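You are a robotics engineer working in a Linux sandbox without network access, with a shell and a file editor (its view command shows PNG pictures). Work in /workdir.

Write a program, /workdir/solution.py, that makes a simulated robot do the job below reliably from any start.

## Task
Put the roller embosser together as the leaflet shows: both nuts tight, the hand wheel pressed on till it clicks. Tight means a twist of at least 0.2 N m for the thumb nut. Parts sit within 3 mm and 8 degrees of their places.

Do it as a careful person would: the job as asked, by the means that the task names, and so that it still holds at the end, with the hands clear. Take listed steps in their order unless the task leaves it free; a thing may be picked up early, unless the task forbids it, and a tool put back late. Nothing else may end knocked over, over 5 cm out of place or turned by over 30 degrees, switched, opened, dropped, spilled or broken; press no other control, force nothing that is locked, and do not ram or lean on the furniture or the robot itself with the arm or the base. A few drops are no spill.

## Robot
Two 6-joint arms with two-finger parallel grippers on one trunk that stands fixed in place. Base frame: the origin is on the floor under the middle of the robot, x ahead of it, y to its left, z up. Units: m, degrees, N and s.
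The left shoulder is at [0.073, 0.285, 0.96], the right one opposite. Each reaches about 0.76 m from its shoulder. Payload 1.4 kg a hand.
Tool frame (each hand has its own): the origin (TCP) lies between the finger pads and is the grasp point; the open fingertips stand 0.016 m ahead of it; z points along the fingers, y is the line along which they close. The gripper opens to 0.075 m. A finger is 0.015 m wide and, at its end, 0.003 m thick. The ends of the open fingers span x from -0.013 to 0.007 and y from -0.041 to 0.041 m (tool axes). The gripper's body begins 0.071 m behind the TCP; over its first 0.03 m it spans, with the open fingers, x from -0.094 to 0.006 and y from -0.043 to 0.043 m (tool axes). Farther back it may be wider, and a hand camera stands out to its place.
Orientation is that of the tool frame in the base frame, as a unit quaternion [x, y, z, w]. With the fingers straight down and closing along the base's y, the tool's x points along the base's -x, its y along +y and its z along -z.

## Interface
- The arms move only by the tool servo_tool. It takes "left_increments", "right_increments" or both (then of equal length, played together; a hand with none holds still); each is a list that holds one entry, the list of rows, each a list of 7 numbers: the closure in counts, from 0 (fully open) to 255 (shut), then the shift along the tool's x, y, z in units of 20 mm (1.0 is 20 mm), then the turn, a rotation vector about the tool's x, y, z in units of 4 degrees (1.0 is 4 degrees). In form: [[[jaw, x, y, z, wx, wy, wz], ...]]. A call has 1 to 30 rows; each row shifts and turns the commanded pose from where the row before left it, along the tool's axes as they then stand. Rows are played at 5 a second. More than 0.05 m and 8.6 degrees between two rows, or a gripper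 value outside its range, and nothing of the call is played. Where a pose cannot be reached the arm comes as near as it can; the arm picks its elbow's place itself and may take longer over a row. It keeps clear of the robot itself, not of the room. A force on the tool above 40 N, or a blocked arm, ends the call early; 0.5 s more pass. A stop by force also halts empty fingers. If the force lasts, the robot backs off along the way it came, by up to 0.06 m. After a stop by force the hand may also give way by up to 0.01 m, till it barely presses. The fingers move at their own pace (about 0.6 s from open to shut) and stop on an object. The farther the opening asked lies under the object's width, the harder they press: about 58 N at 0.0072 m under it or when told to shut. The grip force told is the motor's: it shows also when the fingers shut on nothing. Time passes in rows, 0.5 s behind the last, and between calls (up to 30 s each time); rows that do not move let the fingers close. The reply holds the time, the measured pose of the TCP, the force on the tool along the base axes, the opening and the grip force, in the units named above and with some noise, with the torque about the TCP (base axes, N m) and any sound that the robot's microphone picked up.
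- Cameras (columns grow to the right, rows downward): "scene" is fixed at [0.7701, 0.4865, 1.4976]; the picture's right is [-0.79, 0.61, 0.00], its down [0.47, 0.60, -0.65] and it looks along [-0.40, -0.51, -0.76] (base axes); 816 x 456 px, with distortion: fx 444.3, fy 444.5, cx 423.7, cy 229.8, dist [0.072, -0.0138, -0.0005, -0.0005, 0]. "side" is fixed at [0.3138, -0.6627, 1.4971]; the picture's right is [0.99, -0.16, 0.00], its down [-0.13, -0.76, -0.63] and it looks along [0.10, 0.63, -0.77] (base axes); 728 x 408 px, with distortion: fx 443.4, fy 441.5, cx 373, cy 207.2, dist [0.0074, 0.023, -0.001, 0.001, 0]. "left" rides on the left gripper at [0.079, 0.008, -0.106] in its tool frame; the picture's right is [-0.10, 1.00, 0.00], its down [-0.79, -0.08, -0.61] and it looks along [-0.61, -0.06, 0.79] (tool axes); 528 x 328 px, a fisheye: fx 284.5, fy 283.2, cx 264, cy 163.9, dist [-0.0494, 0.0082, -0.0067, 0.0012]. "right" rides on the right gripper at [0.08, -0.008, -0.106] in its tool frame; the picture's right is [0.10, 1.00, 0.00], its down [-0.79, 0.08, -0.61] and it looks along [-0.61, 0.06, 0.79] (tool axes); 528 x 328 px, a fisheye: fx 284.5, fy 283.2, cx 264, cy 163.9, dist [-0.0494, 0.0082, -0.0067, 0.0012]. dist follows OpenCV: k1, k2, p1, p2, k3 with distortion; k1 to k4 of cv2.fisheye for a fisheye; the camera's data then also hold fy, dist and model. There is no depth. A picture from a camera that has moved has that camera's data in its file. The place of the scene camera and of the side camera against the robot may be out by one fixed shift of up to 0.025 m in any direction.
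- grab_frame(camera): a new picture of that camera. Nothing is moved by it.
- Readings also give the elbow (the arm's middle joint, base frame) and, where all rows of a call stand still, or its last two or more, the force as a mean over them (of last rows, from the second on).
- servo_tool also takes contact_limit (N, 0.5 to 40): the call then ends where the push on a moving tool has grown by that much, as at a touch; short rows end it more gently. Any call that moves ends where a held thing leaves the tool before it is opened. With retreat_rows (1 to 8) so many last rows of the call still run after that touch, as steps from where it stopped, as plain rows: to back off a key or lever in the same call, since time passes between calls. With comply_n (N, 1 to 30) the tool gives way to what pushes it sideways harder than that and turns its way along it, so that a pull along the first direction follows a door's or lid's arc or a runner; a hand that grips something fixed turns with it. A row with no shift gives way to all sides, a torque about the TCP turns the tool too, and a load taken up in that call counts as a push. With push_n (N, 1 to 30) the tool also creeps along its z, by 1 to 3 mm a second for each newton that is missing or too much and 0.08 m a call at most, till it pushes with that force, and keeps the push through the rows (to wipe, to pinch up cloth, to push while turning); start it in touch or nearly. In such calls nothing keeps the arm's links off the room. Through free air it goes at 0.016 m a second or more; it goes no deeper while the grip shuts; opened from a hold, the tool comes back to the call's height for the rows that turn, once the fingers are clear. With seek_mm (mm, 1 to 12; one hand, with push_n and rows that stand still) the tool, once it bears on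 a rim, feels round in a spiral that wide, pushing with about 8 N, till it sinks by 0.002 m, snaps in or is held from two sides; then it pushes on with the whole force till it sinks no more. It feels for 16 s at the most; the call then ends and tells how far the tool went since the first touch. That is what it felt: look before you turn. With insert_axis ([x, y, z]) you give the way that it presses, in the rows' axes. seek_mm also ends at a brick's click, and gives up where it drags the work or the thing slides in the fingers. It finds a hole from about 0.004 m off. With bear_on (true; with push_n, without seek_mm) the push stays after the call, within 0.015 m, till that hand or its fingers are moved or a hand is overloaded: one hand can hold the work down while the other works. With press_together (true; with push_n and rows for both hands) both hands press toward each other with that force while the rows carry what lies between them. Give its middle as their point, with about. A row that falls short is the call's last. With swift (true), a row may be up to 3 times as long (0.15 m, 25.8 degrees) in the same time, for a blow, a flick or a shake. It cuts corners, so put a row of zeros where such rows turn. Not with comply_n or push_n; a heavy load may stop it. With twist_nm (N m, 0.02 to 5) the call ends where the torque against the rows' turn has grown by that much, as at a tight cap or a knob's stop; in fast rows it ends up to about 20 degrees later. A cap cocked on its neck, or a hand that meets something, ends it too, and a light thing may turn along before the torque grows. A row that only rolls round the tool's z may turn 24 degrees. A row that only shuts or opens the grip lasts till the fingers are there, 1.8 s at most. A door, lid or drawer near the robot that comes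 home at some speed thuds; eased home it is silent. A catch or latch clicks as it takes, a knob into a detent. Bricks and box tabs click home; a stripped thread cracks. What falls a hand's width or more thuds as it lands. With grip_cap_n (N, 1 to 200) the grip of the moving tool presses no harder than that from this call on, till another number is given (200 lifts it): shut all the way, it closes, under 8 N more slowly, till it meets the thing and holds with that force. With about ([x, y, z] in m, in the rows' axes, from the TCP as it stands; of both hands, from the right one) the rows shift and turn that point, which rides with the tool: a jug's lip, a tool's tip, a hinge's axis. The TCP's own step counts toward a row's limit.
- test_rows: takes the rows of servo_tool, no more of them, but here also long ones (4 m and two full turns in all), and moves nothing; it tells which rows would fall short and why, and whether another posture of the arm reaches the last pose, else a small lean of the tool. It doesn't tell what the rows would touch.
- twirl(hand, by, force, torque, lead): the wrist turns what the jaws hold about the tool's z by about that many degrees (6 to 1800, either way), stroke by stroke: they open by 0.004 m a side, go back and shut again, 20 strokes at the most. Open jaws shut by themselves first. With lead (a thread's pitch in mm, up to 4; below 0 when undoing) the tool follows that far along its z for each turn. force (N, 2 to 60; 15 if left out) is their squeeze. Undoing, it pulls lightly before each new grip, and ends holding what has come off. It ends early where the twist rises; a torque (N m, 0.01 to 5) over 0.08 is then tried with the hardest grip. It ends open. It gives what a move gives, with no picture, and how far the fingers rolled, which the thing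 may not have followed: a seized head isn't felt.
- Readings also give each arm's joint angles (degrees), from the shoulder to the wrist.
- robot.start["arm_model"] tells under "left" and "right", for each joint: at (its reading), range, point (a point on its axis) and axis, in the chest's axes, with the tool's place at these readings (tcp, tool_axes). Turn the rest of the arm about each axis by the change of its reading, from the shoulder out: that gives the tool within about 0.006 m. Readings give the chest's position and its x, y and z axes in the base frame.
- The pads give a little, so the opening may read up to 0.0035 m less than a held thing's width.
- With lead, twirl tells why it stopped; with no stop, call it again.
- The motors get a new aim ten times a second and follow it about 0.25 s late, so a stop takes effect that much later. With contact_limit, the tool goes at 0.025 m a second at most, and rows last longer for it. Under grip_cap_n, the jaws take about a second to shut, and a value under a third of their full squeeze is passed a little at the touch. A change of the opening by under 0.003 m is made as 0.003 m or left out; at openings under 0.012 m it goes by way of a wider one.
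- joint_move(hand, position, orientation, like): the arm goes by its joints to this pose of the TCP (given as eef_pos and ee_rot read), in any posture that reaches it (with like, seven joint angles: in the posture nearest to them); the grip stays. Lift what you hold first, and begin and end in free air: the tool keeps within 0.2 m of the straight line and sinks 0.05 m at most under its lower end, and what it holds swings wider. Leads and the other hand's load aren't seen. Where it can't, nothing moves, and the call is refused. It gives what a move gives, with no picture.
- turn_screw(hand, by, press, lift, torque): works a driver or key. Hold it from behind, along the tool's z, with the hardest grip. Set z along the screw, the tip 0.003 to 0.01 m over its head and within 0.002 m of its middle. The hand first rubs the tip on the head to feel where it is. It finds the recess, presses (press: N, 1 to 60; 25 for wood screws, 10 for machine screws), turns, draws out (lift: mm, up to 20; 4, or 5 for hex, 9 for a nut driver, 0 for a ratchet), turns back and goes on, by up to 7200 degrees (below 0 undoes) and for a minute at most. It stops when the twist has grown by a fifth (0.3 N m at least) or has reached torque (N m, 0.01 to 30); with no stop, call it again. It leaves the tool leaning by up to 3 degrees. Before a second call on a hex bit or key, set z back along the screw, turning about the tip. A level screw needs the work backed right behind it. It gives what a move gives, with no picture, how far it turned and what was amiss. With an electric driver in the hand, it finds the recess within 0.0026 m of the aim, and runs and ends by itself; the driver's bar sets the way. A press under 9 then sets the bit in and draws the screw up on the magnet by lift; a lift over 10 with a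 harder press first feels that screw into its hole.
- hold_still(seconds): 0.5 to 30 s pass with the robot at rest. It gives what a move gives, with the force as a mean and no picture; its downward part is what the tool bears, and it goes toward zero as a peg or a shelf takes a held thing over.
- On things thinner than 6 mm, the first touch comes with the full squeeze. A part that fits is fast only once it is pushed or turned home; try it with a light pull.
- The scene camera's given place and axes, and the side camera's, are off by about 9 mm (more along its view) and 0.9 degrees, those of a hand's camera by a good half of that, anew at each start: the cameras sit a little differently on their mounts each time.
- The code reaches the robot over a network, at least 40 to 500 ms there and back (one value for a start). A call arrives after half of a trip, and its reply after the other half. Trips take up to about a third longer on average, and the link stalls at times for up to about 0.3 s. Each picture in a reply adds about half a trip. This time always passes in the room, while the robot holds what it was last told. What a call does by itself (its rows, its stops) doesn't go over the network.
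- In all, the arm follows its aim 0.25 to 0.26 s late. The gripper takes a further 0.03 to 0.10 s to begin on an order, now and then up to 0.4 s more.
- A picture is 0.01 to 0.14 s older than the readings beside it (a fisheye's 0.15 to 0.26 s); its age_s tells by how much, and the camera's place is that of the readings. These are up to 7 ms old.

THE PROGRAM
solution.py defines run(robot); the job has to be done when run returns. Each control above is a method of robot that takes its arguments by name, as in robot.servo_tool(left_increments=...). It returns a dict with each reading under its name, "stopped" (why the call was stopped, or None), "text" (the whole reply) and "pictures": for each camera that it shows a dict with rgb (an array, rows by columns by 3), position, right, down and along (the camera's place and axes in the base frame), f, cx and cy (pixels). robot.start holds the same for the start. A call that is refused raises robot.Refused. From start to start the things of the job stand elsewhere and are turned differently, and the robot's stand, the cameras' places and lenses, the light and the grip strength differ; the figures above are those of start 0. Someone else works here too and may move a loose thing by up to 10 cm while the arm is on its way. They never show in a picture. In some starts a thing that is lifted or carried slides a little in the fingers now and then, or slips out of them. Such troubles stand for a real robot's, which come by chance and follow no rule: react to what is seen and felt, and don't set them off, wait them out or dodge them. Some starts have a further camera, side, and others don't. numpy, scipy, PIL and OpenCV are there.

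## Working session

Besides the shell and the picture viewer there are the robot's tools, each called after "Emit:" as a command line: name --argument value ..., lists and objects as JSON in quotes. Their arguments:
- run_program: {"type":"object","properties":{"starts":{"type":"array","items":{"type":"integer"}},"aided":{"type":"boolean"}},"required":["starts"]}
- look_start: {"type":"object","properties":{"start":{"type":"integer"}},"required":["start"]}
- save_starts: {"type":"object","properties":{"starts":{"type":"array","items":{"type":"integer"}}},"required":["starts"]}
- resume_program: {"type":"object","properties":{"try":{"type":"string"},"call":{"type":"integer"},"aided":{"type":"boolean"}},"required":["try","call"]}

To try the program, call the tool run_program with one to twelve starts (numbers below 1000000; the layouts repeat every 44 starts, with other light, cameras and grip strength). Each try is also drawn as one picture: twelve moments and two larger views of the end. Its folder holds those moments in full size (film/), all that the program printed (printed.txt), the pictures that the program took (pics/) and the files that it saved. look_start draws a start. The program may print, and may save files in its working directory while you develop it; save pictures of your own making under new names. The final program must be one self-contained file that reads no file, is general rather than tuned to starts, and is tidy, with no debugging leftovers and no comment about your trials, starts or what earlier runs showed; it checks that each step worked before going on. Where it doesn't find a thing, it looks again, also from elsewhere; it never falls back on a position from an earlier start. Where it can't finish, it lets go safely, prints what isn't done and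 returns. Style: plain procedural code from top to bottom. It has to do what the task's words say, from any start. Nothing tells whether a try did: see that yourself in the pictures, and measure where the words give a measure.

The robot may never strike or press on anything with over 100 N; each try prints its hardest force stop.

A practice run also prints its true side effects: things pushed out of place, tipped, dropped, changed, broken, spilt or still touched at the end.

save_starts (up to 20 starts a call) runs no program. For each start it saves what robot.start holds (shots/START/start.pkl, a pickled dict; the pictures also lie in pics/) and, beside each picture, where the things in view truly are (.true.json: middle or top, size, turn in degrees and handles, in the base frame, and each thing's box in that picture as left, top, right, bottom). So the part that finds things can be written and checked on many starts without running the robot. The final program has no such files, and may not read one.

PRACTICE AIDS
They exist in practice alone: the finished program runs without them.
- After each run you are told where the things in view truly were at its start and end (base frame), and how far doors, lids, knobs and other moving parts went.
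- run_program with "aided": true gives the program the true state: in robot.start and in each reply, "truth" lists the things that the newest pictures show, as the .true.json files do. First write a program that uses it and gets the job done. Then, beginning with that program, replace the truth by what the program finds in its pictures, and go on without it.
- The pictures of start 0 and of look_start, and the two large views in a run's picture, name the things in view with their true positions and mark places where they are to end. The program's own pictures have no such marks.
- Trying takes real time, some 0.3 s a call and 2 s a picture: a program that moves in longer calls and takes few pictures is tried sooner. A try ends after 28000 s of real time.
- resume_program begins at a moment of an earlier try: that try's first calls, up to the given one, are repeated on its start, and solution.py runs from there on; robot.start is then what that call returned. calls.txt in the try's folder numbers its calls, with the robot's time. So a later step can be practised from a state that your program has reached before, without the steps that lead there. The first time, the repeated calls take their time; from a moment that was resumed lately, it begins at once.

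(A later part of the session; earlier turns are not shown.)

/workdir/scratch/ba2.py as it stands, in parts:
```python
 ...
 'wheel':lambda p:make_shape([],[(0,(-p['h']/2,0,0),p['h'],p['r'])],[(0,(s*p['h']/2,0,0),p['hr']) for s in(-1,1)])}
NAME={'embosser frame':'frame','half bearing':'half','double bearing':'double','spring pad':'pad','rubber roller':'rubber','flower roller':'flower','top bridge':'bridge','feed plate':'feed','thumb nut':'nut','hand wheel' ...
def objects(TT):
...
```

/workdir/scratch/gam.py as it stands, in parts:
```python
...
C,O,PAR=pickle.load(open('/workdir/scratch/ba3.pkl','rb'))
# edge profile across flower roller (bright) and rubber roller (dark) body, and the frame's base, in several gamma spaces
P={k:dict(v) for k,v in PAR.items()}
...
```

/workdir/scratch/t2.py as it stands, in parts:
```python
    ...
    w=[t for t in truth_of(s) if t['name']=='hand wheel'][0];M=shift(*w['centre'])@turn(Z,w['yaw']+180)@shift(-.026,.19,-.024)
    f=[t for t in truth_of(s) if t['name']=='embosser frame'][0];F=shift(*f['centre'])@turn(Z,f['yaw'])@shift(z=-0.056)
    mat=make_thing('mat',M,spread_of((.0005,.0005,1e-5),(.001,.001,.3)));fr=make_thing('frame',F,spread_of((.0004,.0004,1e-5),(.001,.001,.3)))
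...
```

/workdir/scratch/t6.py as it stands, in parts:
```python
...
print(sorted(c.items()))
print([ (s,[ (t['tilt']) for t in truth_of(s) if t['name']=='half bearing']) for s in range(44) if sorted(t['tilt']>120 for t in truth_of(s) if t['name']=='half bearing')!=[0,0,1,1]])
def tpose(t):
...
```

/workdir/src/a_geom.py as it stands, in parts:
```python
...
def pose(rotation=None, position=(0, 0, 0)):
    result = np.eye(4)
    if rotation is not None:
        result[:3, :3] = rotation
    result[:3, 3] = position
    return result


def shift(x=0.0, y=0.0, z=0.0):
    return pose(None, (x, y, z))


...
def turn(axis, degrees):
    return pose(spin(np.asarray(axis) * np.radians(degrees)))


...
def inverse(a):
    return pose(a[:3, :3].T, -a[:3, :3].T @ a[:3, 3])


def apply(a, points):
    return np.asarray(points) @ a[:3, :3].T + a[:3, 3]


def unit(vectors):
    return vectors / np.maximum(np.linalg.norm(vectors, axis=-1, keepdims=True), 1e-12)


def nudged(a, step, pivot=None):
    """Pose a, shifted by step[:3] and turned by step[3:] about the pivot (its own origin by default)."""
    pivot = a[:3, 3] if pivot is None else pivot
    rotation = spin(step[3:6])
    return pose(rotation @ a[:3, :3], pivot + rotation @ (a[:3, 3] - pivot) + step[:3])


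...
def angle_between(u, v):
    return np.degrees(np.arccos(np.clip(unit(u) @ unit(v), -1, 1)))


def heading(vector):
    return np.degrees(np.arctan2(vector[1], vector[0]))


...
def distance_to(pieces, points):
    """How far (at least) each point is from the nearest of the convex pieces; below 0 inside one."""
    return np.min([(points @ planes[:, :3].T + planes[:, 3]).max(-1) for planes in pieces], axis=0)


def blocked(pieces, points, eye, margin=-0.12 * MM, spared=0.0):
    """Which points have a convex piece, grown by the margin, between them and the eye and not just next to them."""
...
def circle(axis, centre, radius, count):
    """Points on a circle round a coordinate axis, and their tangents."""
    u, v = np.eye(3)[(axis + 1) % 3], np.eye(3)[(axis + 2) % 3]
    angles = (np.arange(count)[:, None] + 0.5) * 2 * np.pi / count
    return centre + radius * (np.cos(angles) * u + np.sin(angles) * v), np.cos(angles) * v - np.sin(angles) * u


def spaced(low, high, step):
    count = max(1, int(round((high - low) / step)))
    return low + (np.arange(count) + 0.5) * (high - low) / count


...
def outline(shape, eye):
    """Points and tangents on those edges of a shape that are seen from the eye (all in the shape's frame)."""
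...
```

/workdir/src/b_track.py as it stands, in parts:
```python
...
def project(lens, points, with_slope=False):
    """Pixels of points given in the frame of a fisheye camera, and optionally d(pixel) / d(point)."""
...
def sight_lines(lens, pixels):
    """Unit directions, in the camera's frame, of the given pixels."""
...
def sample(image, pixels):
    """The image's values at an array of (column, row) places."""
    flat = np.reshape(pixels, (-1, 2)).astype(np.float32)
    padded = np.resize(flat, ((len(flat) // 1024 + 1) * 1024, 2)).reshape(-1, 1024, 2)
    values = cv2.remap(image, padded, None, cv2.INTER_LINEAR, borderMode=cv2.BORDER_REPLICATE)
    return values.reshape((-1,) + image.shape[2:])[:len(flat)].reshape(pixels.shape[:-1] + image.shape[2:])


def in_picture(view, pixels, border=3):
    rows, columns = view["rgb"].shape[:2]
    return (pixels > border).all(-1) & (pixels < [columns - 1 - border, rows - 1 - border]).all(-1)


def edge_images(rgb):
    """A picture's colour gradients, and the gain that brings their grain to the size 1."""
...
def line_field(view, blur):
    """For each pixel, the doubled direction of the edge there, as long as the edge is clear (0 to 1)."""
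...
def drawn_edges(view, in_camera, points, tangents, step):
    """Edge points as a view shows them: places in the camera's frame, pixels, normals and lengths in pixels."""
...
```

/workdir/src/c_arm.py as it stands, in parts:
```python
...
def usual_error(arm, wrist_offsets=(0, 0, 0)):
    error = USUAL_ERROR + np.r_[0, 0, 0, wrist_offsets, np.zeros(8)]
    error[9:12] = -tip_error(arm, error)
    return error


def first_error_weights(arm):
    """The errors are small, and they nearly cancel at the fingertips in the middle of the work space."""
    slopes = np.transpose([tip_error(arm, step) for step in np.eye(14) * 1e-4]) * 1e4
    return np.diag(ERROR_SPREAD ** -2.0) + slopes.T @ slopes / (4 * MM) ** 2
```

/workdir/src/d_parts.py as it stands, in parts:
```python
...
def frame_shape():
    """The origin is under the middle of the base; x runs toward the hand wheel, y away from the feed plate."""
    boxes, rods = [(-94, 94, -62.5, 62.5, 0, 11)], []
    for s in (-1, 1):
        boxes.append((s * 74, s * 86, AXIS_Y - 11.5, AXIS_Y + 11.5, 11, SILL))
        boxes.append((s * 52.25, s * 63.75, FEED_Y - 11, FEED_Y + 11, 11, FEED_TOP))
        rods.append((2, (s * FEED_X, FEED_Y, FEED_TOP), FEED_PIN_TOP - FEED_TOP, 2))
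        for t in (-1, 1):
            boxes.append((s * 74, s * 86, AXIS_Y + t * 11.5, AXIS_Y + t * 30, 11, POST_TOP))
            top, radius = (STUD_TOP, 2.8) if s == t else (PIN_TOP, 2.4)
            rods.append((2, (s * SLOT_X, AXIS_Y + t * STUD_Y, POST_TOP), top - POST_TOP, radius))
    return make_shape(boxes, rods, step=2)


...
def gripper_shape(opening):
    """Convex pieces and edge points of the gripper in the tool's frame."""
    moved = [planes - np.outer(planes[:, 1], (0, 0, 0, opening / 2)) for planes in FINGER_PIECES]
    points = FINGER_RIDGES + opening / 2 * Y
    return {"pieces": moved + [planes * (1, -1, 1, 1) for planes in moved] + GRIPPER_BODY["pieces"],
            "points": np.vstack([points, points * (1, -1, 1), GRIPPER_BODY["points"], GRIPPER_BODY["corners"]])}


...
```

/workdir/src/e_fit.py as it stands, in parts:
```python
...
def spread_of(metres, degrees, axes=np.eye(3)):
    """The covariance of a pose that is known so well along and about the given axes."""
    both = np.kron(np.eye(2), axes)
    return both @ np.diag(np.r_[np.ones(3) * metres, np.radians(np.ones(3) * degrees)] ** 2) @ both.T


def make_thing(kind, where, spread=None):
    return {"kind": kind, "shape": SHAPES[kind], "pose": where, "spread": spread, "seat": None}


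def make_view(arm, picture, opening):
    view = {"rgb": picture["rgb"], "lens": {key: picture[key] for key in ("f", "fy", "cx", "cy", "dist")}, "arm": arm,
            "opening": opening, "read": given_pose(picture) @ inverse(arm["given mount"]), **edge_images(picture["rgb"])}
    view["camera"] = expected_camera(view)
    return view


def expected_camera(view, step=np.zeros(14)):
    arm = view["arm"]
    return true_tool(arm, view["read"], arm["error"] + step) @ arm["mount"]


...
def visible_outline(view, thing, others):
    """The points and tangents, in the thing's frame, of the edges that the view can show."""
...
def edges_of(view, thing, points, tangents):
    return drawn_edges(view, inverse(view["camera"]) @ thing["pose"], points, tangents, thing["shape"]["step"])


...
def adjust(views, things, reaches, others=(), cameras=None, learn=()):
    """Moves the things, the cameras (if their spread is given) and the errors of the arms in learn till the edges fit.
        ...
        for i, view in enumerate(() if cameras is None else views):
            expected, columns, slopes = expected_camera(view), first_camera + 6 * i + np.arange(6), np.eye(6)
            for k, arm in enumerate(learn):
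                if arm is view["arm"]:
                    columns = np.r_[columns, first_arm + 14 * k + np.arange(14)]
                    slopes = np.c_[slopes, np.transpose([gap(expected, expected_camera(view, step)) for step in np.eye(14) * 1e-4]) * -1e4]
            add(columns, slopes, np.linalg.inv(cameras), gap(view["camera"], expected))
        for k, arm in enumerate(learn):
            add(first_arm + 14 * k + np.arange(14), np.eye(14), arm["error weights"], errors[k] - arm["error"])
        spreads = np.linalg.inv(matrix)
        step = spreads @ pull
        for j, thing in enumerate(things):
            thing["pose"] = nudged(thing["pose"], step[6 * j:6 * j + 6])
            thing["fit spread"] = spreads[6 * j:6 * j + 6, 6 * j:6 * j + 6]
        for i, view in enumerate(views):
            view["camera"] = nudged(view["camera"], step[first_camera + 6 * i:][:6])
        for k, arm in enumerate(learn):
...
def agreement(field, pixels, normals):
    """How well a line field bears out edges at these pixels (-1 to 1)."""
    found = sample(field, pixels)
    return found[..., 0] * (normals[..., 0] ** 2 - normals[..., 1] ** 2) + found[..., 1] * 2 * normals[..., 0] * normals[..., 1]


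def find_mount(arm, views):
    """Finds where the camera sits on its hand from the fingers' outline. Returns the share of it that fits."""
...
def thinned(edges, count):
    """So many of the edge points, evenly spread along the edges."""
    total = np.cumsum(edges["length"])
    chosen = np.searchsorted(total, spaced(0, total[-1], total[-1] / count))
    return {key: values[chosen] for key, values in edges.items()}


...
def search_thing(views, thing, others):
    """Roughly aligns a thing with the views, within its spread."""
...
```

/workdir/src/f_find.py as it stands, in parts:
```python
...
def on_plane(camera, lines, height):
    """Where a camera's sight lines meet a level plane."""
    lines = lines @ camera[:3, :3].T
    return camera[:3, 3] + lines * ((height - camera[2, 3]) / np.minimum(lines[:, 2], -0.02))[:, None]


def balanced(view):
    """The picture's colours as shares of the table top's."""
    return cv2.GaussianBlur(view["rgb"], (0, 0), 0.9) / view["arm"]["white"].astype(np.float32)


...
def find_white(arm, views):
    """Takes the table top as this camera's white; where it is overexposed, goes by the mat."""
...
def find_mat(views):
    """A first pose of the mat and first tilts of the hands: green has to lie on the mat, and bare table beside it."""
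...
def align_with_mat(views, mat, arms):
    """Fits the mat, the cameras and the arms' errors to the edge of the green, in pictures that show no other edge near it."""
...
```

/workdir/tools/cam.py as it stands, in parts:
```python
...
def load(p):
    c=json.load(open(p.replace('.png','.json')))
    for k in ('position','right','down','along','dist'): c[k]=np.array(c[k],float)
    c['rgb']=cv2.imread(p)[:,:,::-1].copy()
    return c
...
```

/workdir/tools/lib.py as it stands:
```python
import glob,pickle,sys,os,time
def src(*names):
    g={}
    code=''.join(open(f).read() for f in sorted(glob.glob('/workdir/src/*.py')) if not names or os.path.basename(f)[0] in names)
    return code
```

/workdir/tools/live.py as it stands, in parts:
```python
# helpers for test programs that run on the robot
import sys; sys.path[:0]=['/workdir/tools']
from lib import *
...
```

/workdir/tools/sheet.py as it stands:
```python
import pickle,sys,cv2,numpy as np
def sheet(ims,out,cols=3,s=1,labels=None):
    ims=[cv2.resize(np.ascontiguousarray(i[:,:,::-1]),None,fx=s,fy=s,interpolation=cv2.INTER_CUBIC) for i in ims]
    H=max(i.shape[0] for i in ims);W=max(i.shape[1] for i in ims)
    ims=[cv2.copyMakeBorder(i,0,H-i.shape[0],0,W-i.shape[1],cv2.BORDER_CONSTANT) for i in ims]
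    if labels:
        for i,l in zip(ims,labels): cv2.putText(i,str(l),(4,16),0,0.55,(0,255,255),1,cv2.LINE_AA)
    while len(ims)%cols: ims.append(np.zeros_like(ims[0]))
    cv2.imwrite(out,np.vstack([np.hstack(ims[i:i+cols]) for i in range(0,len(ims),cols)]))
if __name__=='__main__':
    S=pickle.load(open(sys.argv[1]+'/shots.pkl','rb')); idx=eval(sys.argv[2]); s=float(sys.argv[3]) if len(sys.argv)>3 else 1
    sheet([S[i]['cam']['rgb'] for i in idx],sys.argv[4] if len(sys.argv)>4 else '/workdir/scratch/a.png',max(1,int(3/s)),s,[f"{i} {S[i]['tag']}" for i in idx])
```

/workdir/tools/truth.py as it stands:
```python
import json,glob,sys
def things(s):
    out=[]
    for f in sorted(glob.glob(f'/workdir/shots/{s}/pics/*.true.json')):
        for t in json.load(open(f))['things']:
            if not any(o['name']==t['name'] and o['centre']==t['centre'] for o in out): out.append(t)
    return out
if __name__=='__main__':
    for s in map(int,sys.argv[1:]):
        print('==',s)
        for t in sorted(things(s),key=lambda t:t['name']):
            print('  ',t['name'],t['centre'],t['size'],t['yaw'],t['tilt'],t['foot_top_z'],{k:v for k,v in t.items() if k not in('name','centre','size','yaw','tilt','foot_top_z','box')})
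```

```bash
cd /workdir; cat > src/g_detect.py <<'E'


# ---------------------------------------------------------------- finding the parts

# Mean and scatter of log(red / green), log(blue / green) and log(brightness), with the table top as white.
COLOURS = {"frame": ((0.62, 0.16, -0.05), (0.22, 0.09, 0.45)), "bridge": ((0.56, 0.15, 0.0), (0.2, 0.09, 0.4)),
           "pad": ((1.45, -0.15, -0.3), (0.33, 0.15, 0.7)), "half": ((0.16, -0.92, -0.3), (0.15, 0.3, 0.9)),
           "flower": ((0.19, -1.05, -0.1), (0.13, 0.32, 0.5)), "wheel": ((-1.3, -0.02, -0.6), (0.33, 0.12, 0.6)),
           "rubber": ((0.03, 0.0, -2.05), (0.14, 0.14, 0.45)), "double": ((0.02, -0.1, -0.5), (0.12, 0.14, 0.65)),
           "nut": ((-0.06, 0.09, 0.1), (0.08, 0.11, 0.5)), "feed": ((-0.04, 0.04, 0.3), (0.06, 0.07, 0.3)),
           "mat": ((-0.36, -0.16, -0.92), (0.09, 0.08, 0.32)), "wood": ((0.11, -0.3, -0.15), (0.07, 0.13, 0.3))}
# The ways a part can lie, each with the turn about the vertical after which it looks the same.
UPRIGHT, ON_SIDE, ON_END = np.eye(4), turn(Y, 90), turn(X, 90)
LIES = {"half": [(UPRIGHT, 180), (turn(X, 180), 180), (ON_SIDE, 360), (ON_END, 360)],
        "double": [(UPRIGHT, 180), (ON_SIDE, 180), (ON_END, 180)], "pad": [(UPRIGHT, 180), (ON_SIDE, 180), (ON_END, 180)],
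        "nut": [(UPRIGHT, 1), (ON_END, 180)], "wheel": [(UPRIGHT, 180), (ON_SIDE, 1)],
        "frame": [(UPRIGHT, 360)], "rubber": [(UPRIGHT, 360)], "flower": [(UPRIGHT, 180)],
        "bridge": [(UPRIGHT, 180)], "feed": [(UPRIGHT, 180)]}
GRID = np.stack(np.meshgrid(np.arange(-220, 301, 4), np.arange(-580, 561, 4), [0], indexing="ij"), -1)[:, :, 0] * MM


def beyond_mat(cell, points):
    """How far outside the mat's edge the points lie, along the mat's x and y."""
    return np.abs(apply(inverse(cell["mat"]["pose"]), points)[..., :2]) - MAT_HALF * MM


def ground_height(cell, points):
    return cell["mat"]["pose"][2, 3] - MAT_THICKNESS * MM * (beyond_mat(cell, points).max(-1) > 0)


def resting(cell, kind, where):
    """The pose moved up or down till the part's lowest corners are on the ground."""
    corners = apply(where, SHAPES[kind]["corners"])
    lowest = corners[:, 2].min()
    return shift(z=ground_height(cell, corners[corners[:, 2] < lowest + 1.5 * MM].mean(0)) - lowest) @ where


def bell(features, mean, scatter):
    return np.exp(-0.5 * np.square((features - np.float32(mean)) / np.float32(scatter)) @ np.ones(3, np.float32)) / np.float32(np.prod(scatter))


def study_colours(cell, view):
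    """Adds to a view its colour features, how likely each pixel is bare ground, and which pixels nothing known covers."""
    logs = np.log(balanced(view) + 0.04)
    features = np.dstack([logs[..., 0] - logs[..., 1], logs[..., 2] - logs[..., 1], logs.max(2)])
    rows, columns = logs.shape[:2]
    coarse = np.stack(np.meshgrid(np.arange(0.5, columns, 2), np.arange(0.5, rows, 2)), -1)
    view["rays"] = sight_lines(view["lens"], coarse)
    ground = on_plane(view["camera"], view["rays"], cell["mat"]["pose"][2, 3])
    outside = cv2.resize(beyond_mat(cell, ground).max(1).reshape(coarse.shape[:2]), (columns, rows))
    table, small = np.zeros(3, np.float32), features[::4, ::4]
    for scatter in ((0.08, 0.08, 0.35), (0.04, 0.05, 0.15)):
        weights = (bell(small, table, scatter) * (outside[::4, ::4] > 0))[:, :, None] + np.float32(1e-3)
        table = cv2.GaussianBlur(small * weights, (0, 0), 6) / cv2.GaussianBlur(weights, (0, 0), 6)[:, :, None]
    view["features"] = features.astype(np.float16)
    view["ground"] = ((outside > -3 * MM) * bell(features, cv2.resize(table, (columns, rows)), (0.035, 0.045, 0.11))
                      + (outside < 3 * MM) * bell(features, *COLOURS["mat"])
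                      + np.where(np.abs(outside + 3 * MM) < 8 * MM, 1, 0.03) * bell(features, *COLOURS["wood"])).astype(np.float32)
    view["open"] = np.ones(coarse.shape[:2], np.float32)
    cover(view, gripper_shape(view["opening"])["pieces"][:7], view["camera"] @ inverse(view["arm"]["mount"]), 0.2)


def cover(view, pieces, where, radius):
    """Marks the pixels that show these convex pieces."""
    camera = inverse(where) @ view["camera"]
    rays = view["rays"] @ camera[:3, :3].T
    near = np.flatnonzero(np.linalg.norm(np.cross(rays, camera[:3, 3]), axis=1) < radius + 2 * MM)
    view["open"].flat[near[blocked(pieces, camera[:3, 3] + rays[near], camera[:3, 3], 1.5 * MM)]] = 0


def evidence(view, kind):
    """For each pixel, from -1 (surely not the colour of this kind of part) to 1 (surely so)."""
    own = bell(view["features"].astype(np.float32), *COLOURS[kind])
    return (own - view["ground"] - 1) / (own + view["ground"] + 1)


def openness(view, pixels):
    return sample(view["open"], pixels / 2 - 0.25) * in_picture(view, pixels)


def from_above(cell, views, images, height):
    """What the images show on the grid, at a height over the ground, and how well each place is seen."""
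    points = apply(cell["mat"]["pose"], GRID.reshape(-1, 3))
    points[:, 2] = ground_height(cell, points) + height
    total, weights = 0, 1e-9
    for view, image in zip(views, images):
        local = apply(inverse(view["camera"]), points)
        pixels = project(view["lens"], local)
        weight = openness(view, pixels) * (0.3 / np.linalg.norm(local, axis=1)) ** 5
        total, weights = total + weight * sample(image, pixels), weights + weight
    return (total / (weights + 0.02)).reshape(GRID.shape[:2]).astype(np.float32), weights.reshape(GRID.shape[:2])


def orientations(kind):
    step = 15 if SHAPES[kind]["radius"] < 0.04 else 4
    return [turn(Z, yaw) @ lie for lie, period in LIES[kind] for yaw in range(0, period, step)]


def likely_places(cell, views, images, kind, count):
    """Places where a patch has the part's colour and outline from above, each with the orientations that suit it."""
    shape, turns = SHAPES[kind], orientations(kind)
    above = from_above(cell, views, images, {"double": 20, "wheel": 24, "rubber": 18, "flower": 18}.get(kind, 10) * MM)[0]
    half, scores = int(shape["radius"] / (4 * MM)) + 3, []
    skin = shape["skin"][np.abs(shape["skin"][:, 0]) < (0.05 if kind in ("rubber", "flower") else 1)]
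    for where in turns:
        inside = np.zeros((2 * half + 1, 2 * half + 1), np.float32)
        inside[tuple((half + apply(where, skin)[:, :2] / (4 * MM)).round().astype(int).T)] = 1
        around = cv2.dilate(inside, np.ones((5, 5))) - inside
        scores.append(cv2.filter2D(above, -1, inside / inside.sum() - 0.4 * around / around.sum()).astype(np.float16))
    scores = np.array(scores)
    best, places = scores.max(0).astype(float), []
    best[(GRID[..., 0] > 0.172) & (GRID[..., 1] > -0.36) & (GRID[..., 1] < 0.12)] = -9
    while len(places) < count and best.max() > -0.15:
        row, column = np.unravel_index(best.argmax(), best.shape)
        local = scores[:, row, column]
        suited = local > local.max() - (0.16 if shape["radius"] > 0.04 else 9)
        turned = pose(cell["mat"]["pose"][:3, :3])
        places.append((apply(cell["mat"]["pose"], GRID[row, column]), [turned @ where for where, keep in zip(turns, suited) if keep]))
        best[np.linalg.norm(GRID - GRID[row, column], axis=2) < max(0.022, 0.4 * shape["radius"])] = -9
    return places


def best_views(views, place, count):
    """The numbers of the views that show a place best."""
    marks = []
    for view in views:
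        local = apply(inverse(view["camera"]), place + 0.015 * np.array([X + Z, Z - X, Y + Z, Z - Y, Z]))
        marks.append(openness(view, project(view["lens"], local)).mean() ** 2 / np.linalg.norm(local[-1]) ** 2)
    return [k for k in np.argsort(marks)[::-1][:count] if marks[k] > 0.2 * max(marks)]


def rate_pose(view, field, image, kind, where, moves):
    """How well edges and colour bear out a part at this pose plus each of the moves, and how much of it is in view."""
    shape, in_camera = SHAPES[kind], inverse(view["camera"]) @ where
    eye, moves = inverse(in_camera)[:3, 3], moves @ view["camera"][:3, :3]
    edges = drawn_edges(view, in_camera, *outline(shape, eye), shape["step"])
    if edges["length"].sum() < 30:
        return np.zeros(len(moves)), np.zeros(len(moves)), 0.0
    edges = thinned(edges, 48 if shape["radius"] < 0.04 else 120)
    weights = openness(view, edges["pixels"]) / len(edges["pixels"])
    lines = agreement(field, edges["pixels"] + (moves @ edges["slope"].T)[:, :, None] * edges["normals"], edges["normals"]) @ weights
    facing = (shape["normals"] * unit(eye - shape["skin"])).sum(1).clip(0)
    if kind in ("rubber", "flower"):
        facing *= np.abs(shape["skin"][:, 0]) < 0.049
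    chosen = np.searchsorted(np.cumsum(facing), spaced(0, facing.sum(), facing.sum() / 40))
    pixels, slope = project(view["lens"], apply(in_camera, shape["skin"][chosen]), True)
    colour = sample(image, pixels + np.einsum("nij,mj->mni", slope, moves)) @ openness(view, pixels) / len(pixels)
    return lines, colour, weights.sum()


def leaning(cell, kind, place, turns):
    """The orientations, and those that the part takes where it hangs over the edge of the mat."""
    beyond = beyond_mat(cell, place)
    if abs(beyond.max()) > 0.024 or SHAPES[kind]["radius"] > 0.04:
        return turns
    outward = cell["mat"]["pose"][:3, beyond.argmax()]
    axis = np.cross(Z, outward * np.sign(outward @ (place - cell["mat"]["pose"][:3, 3])))
    return turns + [turn(axis, tilt) @ where for tilt in (20, 31, 43) for where in turns if abs(where[2, 1]) < 0.5]


def settle(cell, views, thing, others, reaches=(3, 3, 2)):
    """Fits a part that lies on the ground; a part that comes out nearly level is fitted again as level."""
    kind = thing["kind"]
    raised, tilted = kind in ("bridge", "feed"), kind == "bridge" or np.abs(thing["pose"][2, :3]).max() < np.cos(np.radians(1))
    for _ in range(2):
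        thing["spread"] = spread_of((4 * MM, 4 * MM, (5 if raised else 0.8) * MM), (6, 6, 8) if tilted else (0.3, 0.3, 8))
        adjust(views, [thing], reaches, others)
        axis = np.abs(thing["pose"][2, :3]).argmax()
        up = thing["pose"][:3, axis] * np.sign(thing["pose"][2, axis])
        if kind != "bridge" and angle_between(up, Z) < 7:
            thing["pose"], tilted = nudged(thing["pose"], np.r_[0, 0, 0, np.cross(up, Z)]), False
        if _ == 0 and not raised:
            thing["pose"] = resting(cell, kind, thing["pose"])


def fit_at(cell, views, images, kind, place, turns, others, reach=0.008):
    """The part near a place that suits the views best, with its mark, or None."""
    chosen = best_views(views, place, 3)
    if not chosen:
        return None
    views, images = [views[k] for k in chosen], [images[k] for k in chosen]
    nearness = min(np.linalg.norm(view["camera"][:3, 3] - place) for view in views)
    fields = [line_field(view, 1.6 if nearness > 0.22 else 2.2) for view in views]
    heights = {"bridge": (0, 4, 8, 12), "feed": (0, 8)}.get(kind, (0,))
    moves = np.stack(np.meshgrid(*[np.arange(-reach, reach + 1e-6, 2 * MM)] * 2, np.array(heights) * MM), -1).reshape(-1, 3)

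    def rate(where, steps):
        lines, colour, seen = zip(*[rate_pose(*shown, kind, where, steps) for shown in zip(views, fields, images)])
        return sum(lines) / (sum(seen) + 0.1), sum(colour) / (sum(seen) + 0.1)

    guesses, best = [], None
    for where in leaning(cell, kind, place, turns):
        where = resting(cell, kind, shift(*place) @ where)
        lines, colour = rate(where, moves)
        marks = lines + 0.25 * colour
        guesses.append((marks.max(), shift(*moves[marks.argmax()]) @ where))
    for _, where in sorted(guesses, key=lambda guess: -guess[0])[:5]:
        thing = make_thing(kind, where, spread_of((3 * MM, 3 * MM, 4 * MM), (9, 5, 2)))
        if kind == "bridge":
            thing["spread"] = spread_of((3 * MM, 3 * MM, 4 * MM), (10, 5, 2), where[:3, :3])
            search_thing(views, thing, others)
        settle(cell, views, thing, others)
        thing["colour"] = rate(thing["pose"], np.zeros((1, 3)))[1][0]
        thing["mark"] = thing["support"] + 0.25 * thing["colour"]
        if best is None or thing["mark"] > best["mark"]:
            best = thing
    return best


def overlap(a, b):
    """Whether two parts would be in each other's place."""
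    return (distance_to(b["shape"]["pieces"], apply(inverse(b["pose"]) @ a["pose"], a["shape"]["skin"])) < 0).mean() > 0.04


def detect(cell, views, kind, count, others):
    """Up to so many parts of a kind, the best first. The others are parts already known."""
    images, found = [evidence(view, kind) for view in views], []
    for place, turns in likely_places(cell, views, images, kind, 2 * count + 1):
        if not any(np.linalg.norm(thing["pose"][:2, 3] - place[:2]) < 0.8 * thing["shape"]["radius"] for thing in found):
            thing = fit_at(cell, views, images, kind, place, turns, others)
            if thing and thing["seen"] > 60 and not any(overlap(thing, other) for other in others):
                found.append(thing)
    kept = []
    for thing in sorted(found, key=lambda thing: -thing["mark"]):
        if not any(overlap(thing, other) for other in kept):
            kept.append(thing)
    return kept
E
cat > tools/off.py <<'E'
# offline helpers
import sys; sys.path[:0]=['/workdir/tools']
from lib import *
exec(src())
from sheet import sheet
from truth import things as truth_of
np.set_printoptions(suppress=True,precision=2,linewidth=200)
U=np.array([1000]*3+[57.3]*3)
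NAME={'embosser frame':'frame','half bearing':'half','double bearing':'double','spring pad':'pad','rubber roller':'rubber','flower roller':'flower','top bridge':'bridge','feed plate':'feed','thumb nut':'nut','hand wheel':'wheel'}
def drawn(view,things,others=None,s=2,g=0.7):
    im=cv2.resize((255*(view['rgb']/255)**g).astype(np.uint8),None,fx=s,fy=s,interpolation=cv2.INTER_CUBIC)
    for t in things:
        e=edges_of(view,t,*visible_outline(view,t,things if others is None else others))
        for u in e['pixels']: cv2.circle(im,(int(((u[0]+.5)*s-.5)*16),int(((u[1]+.5)*s-.5)*16)),8,(0,255,255),-1,cv2.LINE_AA,4)
    return im
def load_survey(path):
    R,A,T=pickle.load(open(path,'rb'))
    for a in A: a.update(error=usual_error(a),mount=a['given mount'],held=None,beyond=np.zeros(6));a['error weights']=first_error_weights(a)
    V=[]
    for r in R:
        v=dict(r,arm=A[r['hand']=='right'],**edge_images(r['rgb']));v['camera']=expected_camera(v);V.append(v)
    return {'arms':A,'things':[],'fixed':[]},V
E
cat > scratch/t7.py <<'E'
import sys; sys.path[:0]=['/workdir/tools']
from off import *
for s in map(int,sys.argv[1:]):
    cell,V=load_survey(glob.glob(f'/workdir/runs/*_start{s}/views.pkl')[0]);t0=time.time()
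    for a in cell['arms']:
        mine=[v for v in V if v['arm'] is a];find_mount(a,mine[:4]);find_white(a,mine)
    cell['mat']=mat=find_mat(V);align_with_mat(V,mat,cell['arms'])
    adjust(V,[mat],(2,2,2),[],CAMERA_SPREAD)
    for v in V: study_colours(cell,v)
    t1=time.time();T=truth_of(s)
    w=[t for t in T if t['name']=='hand wheel'][0];M=shift(*w['centre'])@turn(Z,w['yaw']+180)@shift(-.026,.19,-.024);C=M@inverse(mat['pose'])
    out=[];things=[]
    for kind,n in COUNTS.items():
        F=detect(cell,V,kind,n,things);o=kind+':'
        for i,f in enumerate(F):
            c=apply(C@f['pose'],{'frame':(0,0,.056),'rubber':(.0095,0,0)}.get(kind,(0,0,0)))
            t=min((t for t in T if NAME.get(t['name'])==kind),key=lambda t:np.linalg.norm(c-t['centre']));d=np.linalg.norm(c-t['centre'])*1000
            tilt=angle_between(f['pose'][:3,2],Z);dt=abs(tilt-t['tilt'])
            if kind in('rubber','flower','wheel'): dt=0
            if kind=='frame': dt=abs((heading(f['pose'][:3,0])-t['yaw']+180)%360-180)
            if kind in('double','pad','nut'): dt=min(dt,abs(180-tilt-t['tilt']))
            bad=d>5 or dt>8
            if i<n: o+=f" {f['support']:.2f}/{f['colour']:.1f}"+(f"!!({d:.0f},{tilt:.0f}|{t['tilt']})" if bad else '')
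            elif i==n: o+=f" [{f['support']:.2f}/{f['colour']:.1f}{'' if d>10 else ' TRUE'}]"
        if len(F)<n: o+=' !!MISSING'
        out.append(o);things+=F[:n]
        for f in F[:n]:
            for v in V: cover(v,f['shape']['pieces'],f['pose'],f['shape']['radius'])
        if kind=='frame' and F:
            F[0]['spread']=spread_of((.004,.004,.0005),(.01,.01,3));mat['spread']=spread_of((.004,.004,.001),(.001,.001,2));adjust(V,[mat,F[0]],(3,2,2),F[:1],CAMERA_SPREAD)
    print(s,f"{t1-t0:.0f}+{time.time()-t1:.0f}s mat {mat['support']:.2f}",' '.join(out),flush=True)
    sheet([drawn(v,things,s=1.5) for v in V[7:]],f'/workdir/scratch/d{s}.png',2)
E
export OMP_NUM_THREADS=1 OPENBLAS_NUM_THREADS=1; (python3 scratch/t7.py 1 3 6 9 12 16 > /tmp/o1 2>&1 & python3 scratch/t7.py 19 26 28 32 37 39 >/tmp/o2 2>&1; wait); cat /tmp/o1 /tmp/o2
```

```text
1 3+11s mat 0.89 frame: 0.56/0.9 bridge: 0.71/0.8 rubber: 0.31/0.7 [0.11/0.6] flower: 0.44/0.8 feed: 0.59/0.9 [0.20/0.8] wheel: 0.65/0.8 [0.24/-0.1] pad: 0.54/0.8 0.59/0.6 half: 0.56/0.5 0.58/0.3 0.44/0.5 0.45/0.3 double: 0.42/0.8 0.17/0.2!!(643,90|0) [0.16/0.3] nut: 0.82/0.6 0.57/0.5!!(740,90|0) [0.45/0.8]
3 3+11s mat 0.82 frame: 0.45/0.8 bridge: 0.71/0.8 rubber: 0.36/0.9 [0.19/-0.1] flower: 0.50/0.8 feed: 0.59/0.9 wheel: 0.60/0.8 [0.15/-0.8] pad: 0.46/0.6 0.46/0.4 half: 0.50/0.5 0.43/0.7 0.46/0.6 0.35/0.6 double: 0.28/0.6!!(581,0|0) 0.19/0.2!!(165,90|0) [0.12/0.4] nut: 0.75/0.8 0.64/0.4!!(414,36|0) [0.60/0.5]
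6 3+9s mat 0.93 frame: 0.52/0.9 bridge: 0.70/0.8 rubber: 0.47/0.8 [0.09/0.1] flower: 0.52/0.7 feed: 0.60/0.9 wheel: 0.71/0.7 pad: 0.55/0.8 0.59/0.6 half: 0.59/0.6 0.54/0.7 0.45/0.7!!(3,180|0) 0.53/0.3!!(3,180|0) [0.29/0.2] double: 0.21/0.5!!(435,90|90) 0.27/0.2!!(289,0|90) [0.14/0.4] nut: 0.79/0.6 0.18/0.9!!(483,90|0) [0.32/-0.3]
9 2+9s mat 0.86 frame: 0.47/0.8 bridge: 0.57/0.9 rubber: 0.42/0.8 flower: 0.48/0.8 feed: 0.61/0.9 [0.18/0.8] wheel: 0.70/0.5 [0.22/0.1] pad: 0.64/0.5 0.51/0.7 half: 0.59/0.5!!(2,180|0) 0.48/0.6 0.55/0.3 0.22/-0.0!!(6,150|22) double: 0.25/0.2!!(74,90|0) 0.22/0.2!!(7,90|0) [0.16/0.3] nut: 0.87/0.4 0.72/0.1 [0.39/0.9]
12 2+9s mat 0.88 frame: 0.56/0.8 bridge: 0.67/0.9 rubber: 0.40/0.8 [0.18/0.5] flower: 0.41/0.7 feed: 0.60/0.8 wheel: 0.61/0.5 [0.21/-0.2] pad: 0.51/0.6 0.57/0.4 half: 0.55/0.5 0.53/0.5 !!MISSING double: 0.48/0.8 0.54/0.5 [0.17/0.2] nut: 0.78/0.8 0.85/0.3 [0.37/-0.0]
16 2+8s mat 0.91 frame: 0.52/0.6 bridge: 0.74/0.9 rubber: 0.42/0.7 [0.25/0.8] flower: 0.39/0.8 feed: 0.69/0.9 wheel: 0.59/0.6 pad: 0.58/0.5 0.51/0.7 half: 0.53/0.5 0.47/0.7 0.47/0.5 0.40/0.7 [0.35/0.4] double: 0.56/0.8 0.24/0.8!!(237,90|0) [0.14/0.3] nut: 0.87/0.8 0.78/0.3
19 3+10s mat 0.88 frame: 0.54/0.7 bridge: 0.65/0.8 rubber: 0.34/0.9!!(20,0|90) [0.24/0.8] flower: 0.46/0.8 feed: 0.67/1.0 wheel: 0.57/0.7 [0.23/0.0] pad: 0.52/0.7 0.47/0.4 [0.19/-0.4] half: 0.49/0.7 0.51/0.6!!(1,180|0) 0.43/0.6 0.43/0.4 double: 0.52/0.9 0.27/0.7!!(125,90|0) [0.17/0.7] nut: 0.81/0.8 0.78/0.8 [0.30/0.8]
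26 3+10s mat 0.91 frame: 0.54/0.7 bridge: 0.40/0.7 rubber: 0.37/0.8 [0.10/0.6] flower: 0.48/0.7 feed: 0.64/0.9 wheel: 0.73/0.5 pad: 0.58/0.6 0.57/0.6 half: 0.60/0.6 0.53/0.7 0.54/0.6 0.33/0.4!!(3,155|45) [0.27/0.2] double: 0.61/0.9 0.52/0.8 [0.15/0.2] nut: 0.73/0.3 0.36/-0.2!!(852,90|0)
28 3+9s mat 0.77 frame: 0.31/0.7!!(6,0|0) bridge: 0.70/0.9 rubber: 0.32/0.8 [0.24/0.5] flower: 0.31/0.8 feed: 0.56/0.9!!(10,0|0) wheel: 0.35/0.8!!(8,0|90) [0.10/-0.9] pad: 0.50/0.6!!(6,0|0) 0.46/0.6!!(7,0|0) half: 0.48/0.3!!(8,180|180) 0.38/0.5!!(8,0|0) 0.31/0.4!!(7,0|180) 0.27/-0.1!!(4,180|0) double: 0.30/0.4!!(679,0|0) 0.20/0.2!!(10,90|0) [0.14/0.4] nut: 0.68/0.2 0.32/0.5!!(882,90|29) [0.22/0.5]
Traceback (most recent call last):
  File "/workdir/scratch/t7.py", line 4, in <module>
    cell,V=load_survey(glob.glob(f'/workdir/runs/*_start{s}/views.pkl')[0]);t0=time.time()
           ~~~~~~~~~~~^^^^^^^^^^^^^^^^^^^^^^^^^^^^^^^^^^^^^^^^^^^^^^^^^^^^^
  File "/workdir/tools/off.py", line 17, in load_survey
    R,A,T=pickle.load(open(path,'rb'))
    ^^^^^
ValueError: not enough values to unpack (expected 3, got 2)
```

```bash
cd /workdir; rm runs/010_start32/views.pkl; cat > scratch/t8.py <<'E'
import sys; sys.path[:0]=['/workdir/tools']
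from off import *
ims=[]
for s in map(int,sys.argv[1:]):
    cell,V=load_survey(glob.glob(f'/workdir/runs/*_start{s}/views.pkl')[0]);t0=time.time()
    for a in cell['arms']:
        mine=[v for v in V if v['arm'] is a];find_mount(a,mine[:4]);find_white(a,mine)
    cell['mat']=mat=find_mat(V);align_with_mat(V,mat,cell['arms'])
    adjust(V,[mat],(2,2,2),[],CAMERA_SPREAD)
    for v in V: study_colours(cell,v)
    g=lambda e:np.dstack([(127+127*e).astype(np.uint8)]*3)
    ims+=[drawn(V[8],[mat],s=1,g=1),g(evidence(V[8],'double')),cv2.resize(g(from_above(cell,V,[evidence(v,'double') for v in V],.02)[0])[::-1,::-1],None,fx=1.84,fy=1.84)]
sheet(ims,'/workdir/scratch/a.png',3)
E
python3 scratch/t8.py 3 12 28
```

```text
(no output)
```

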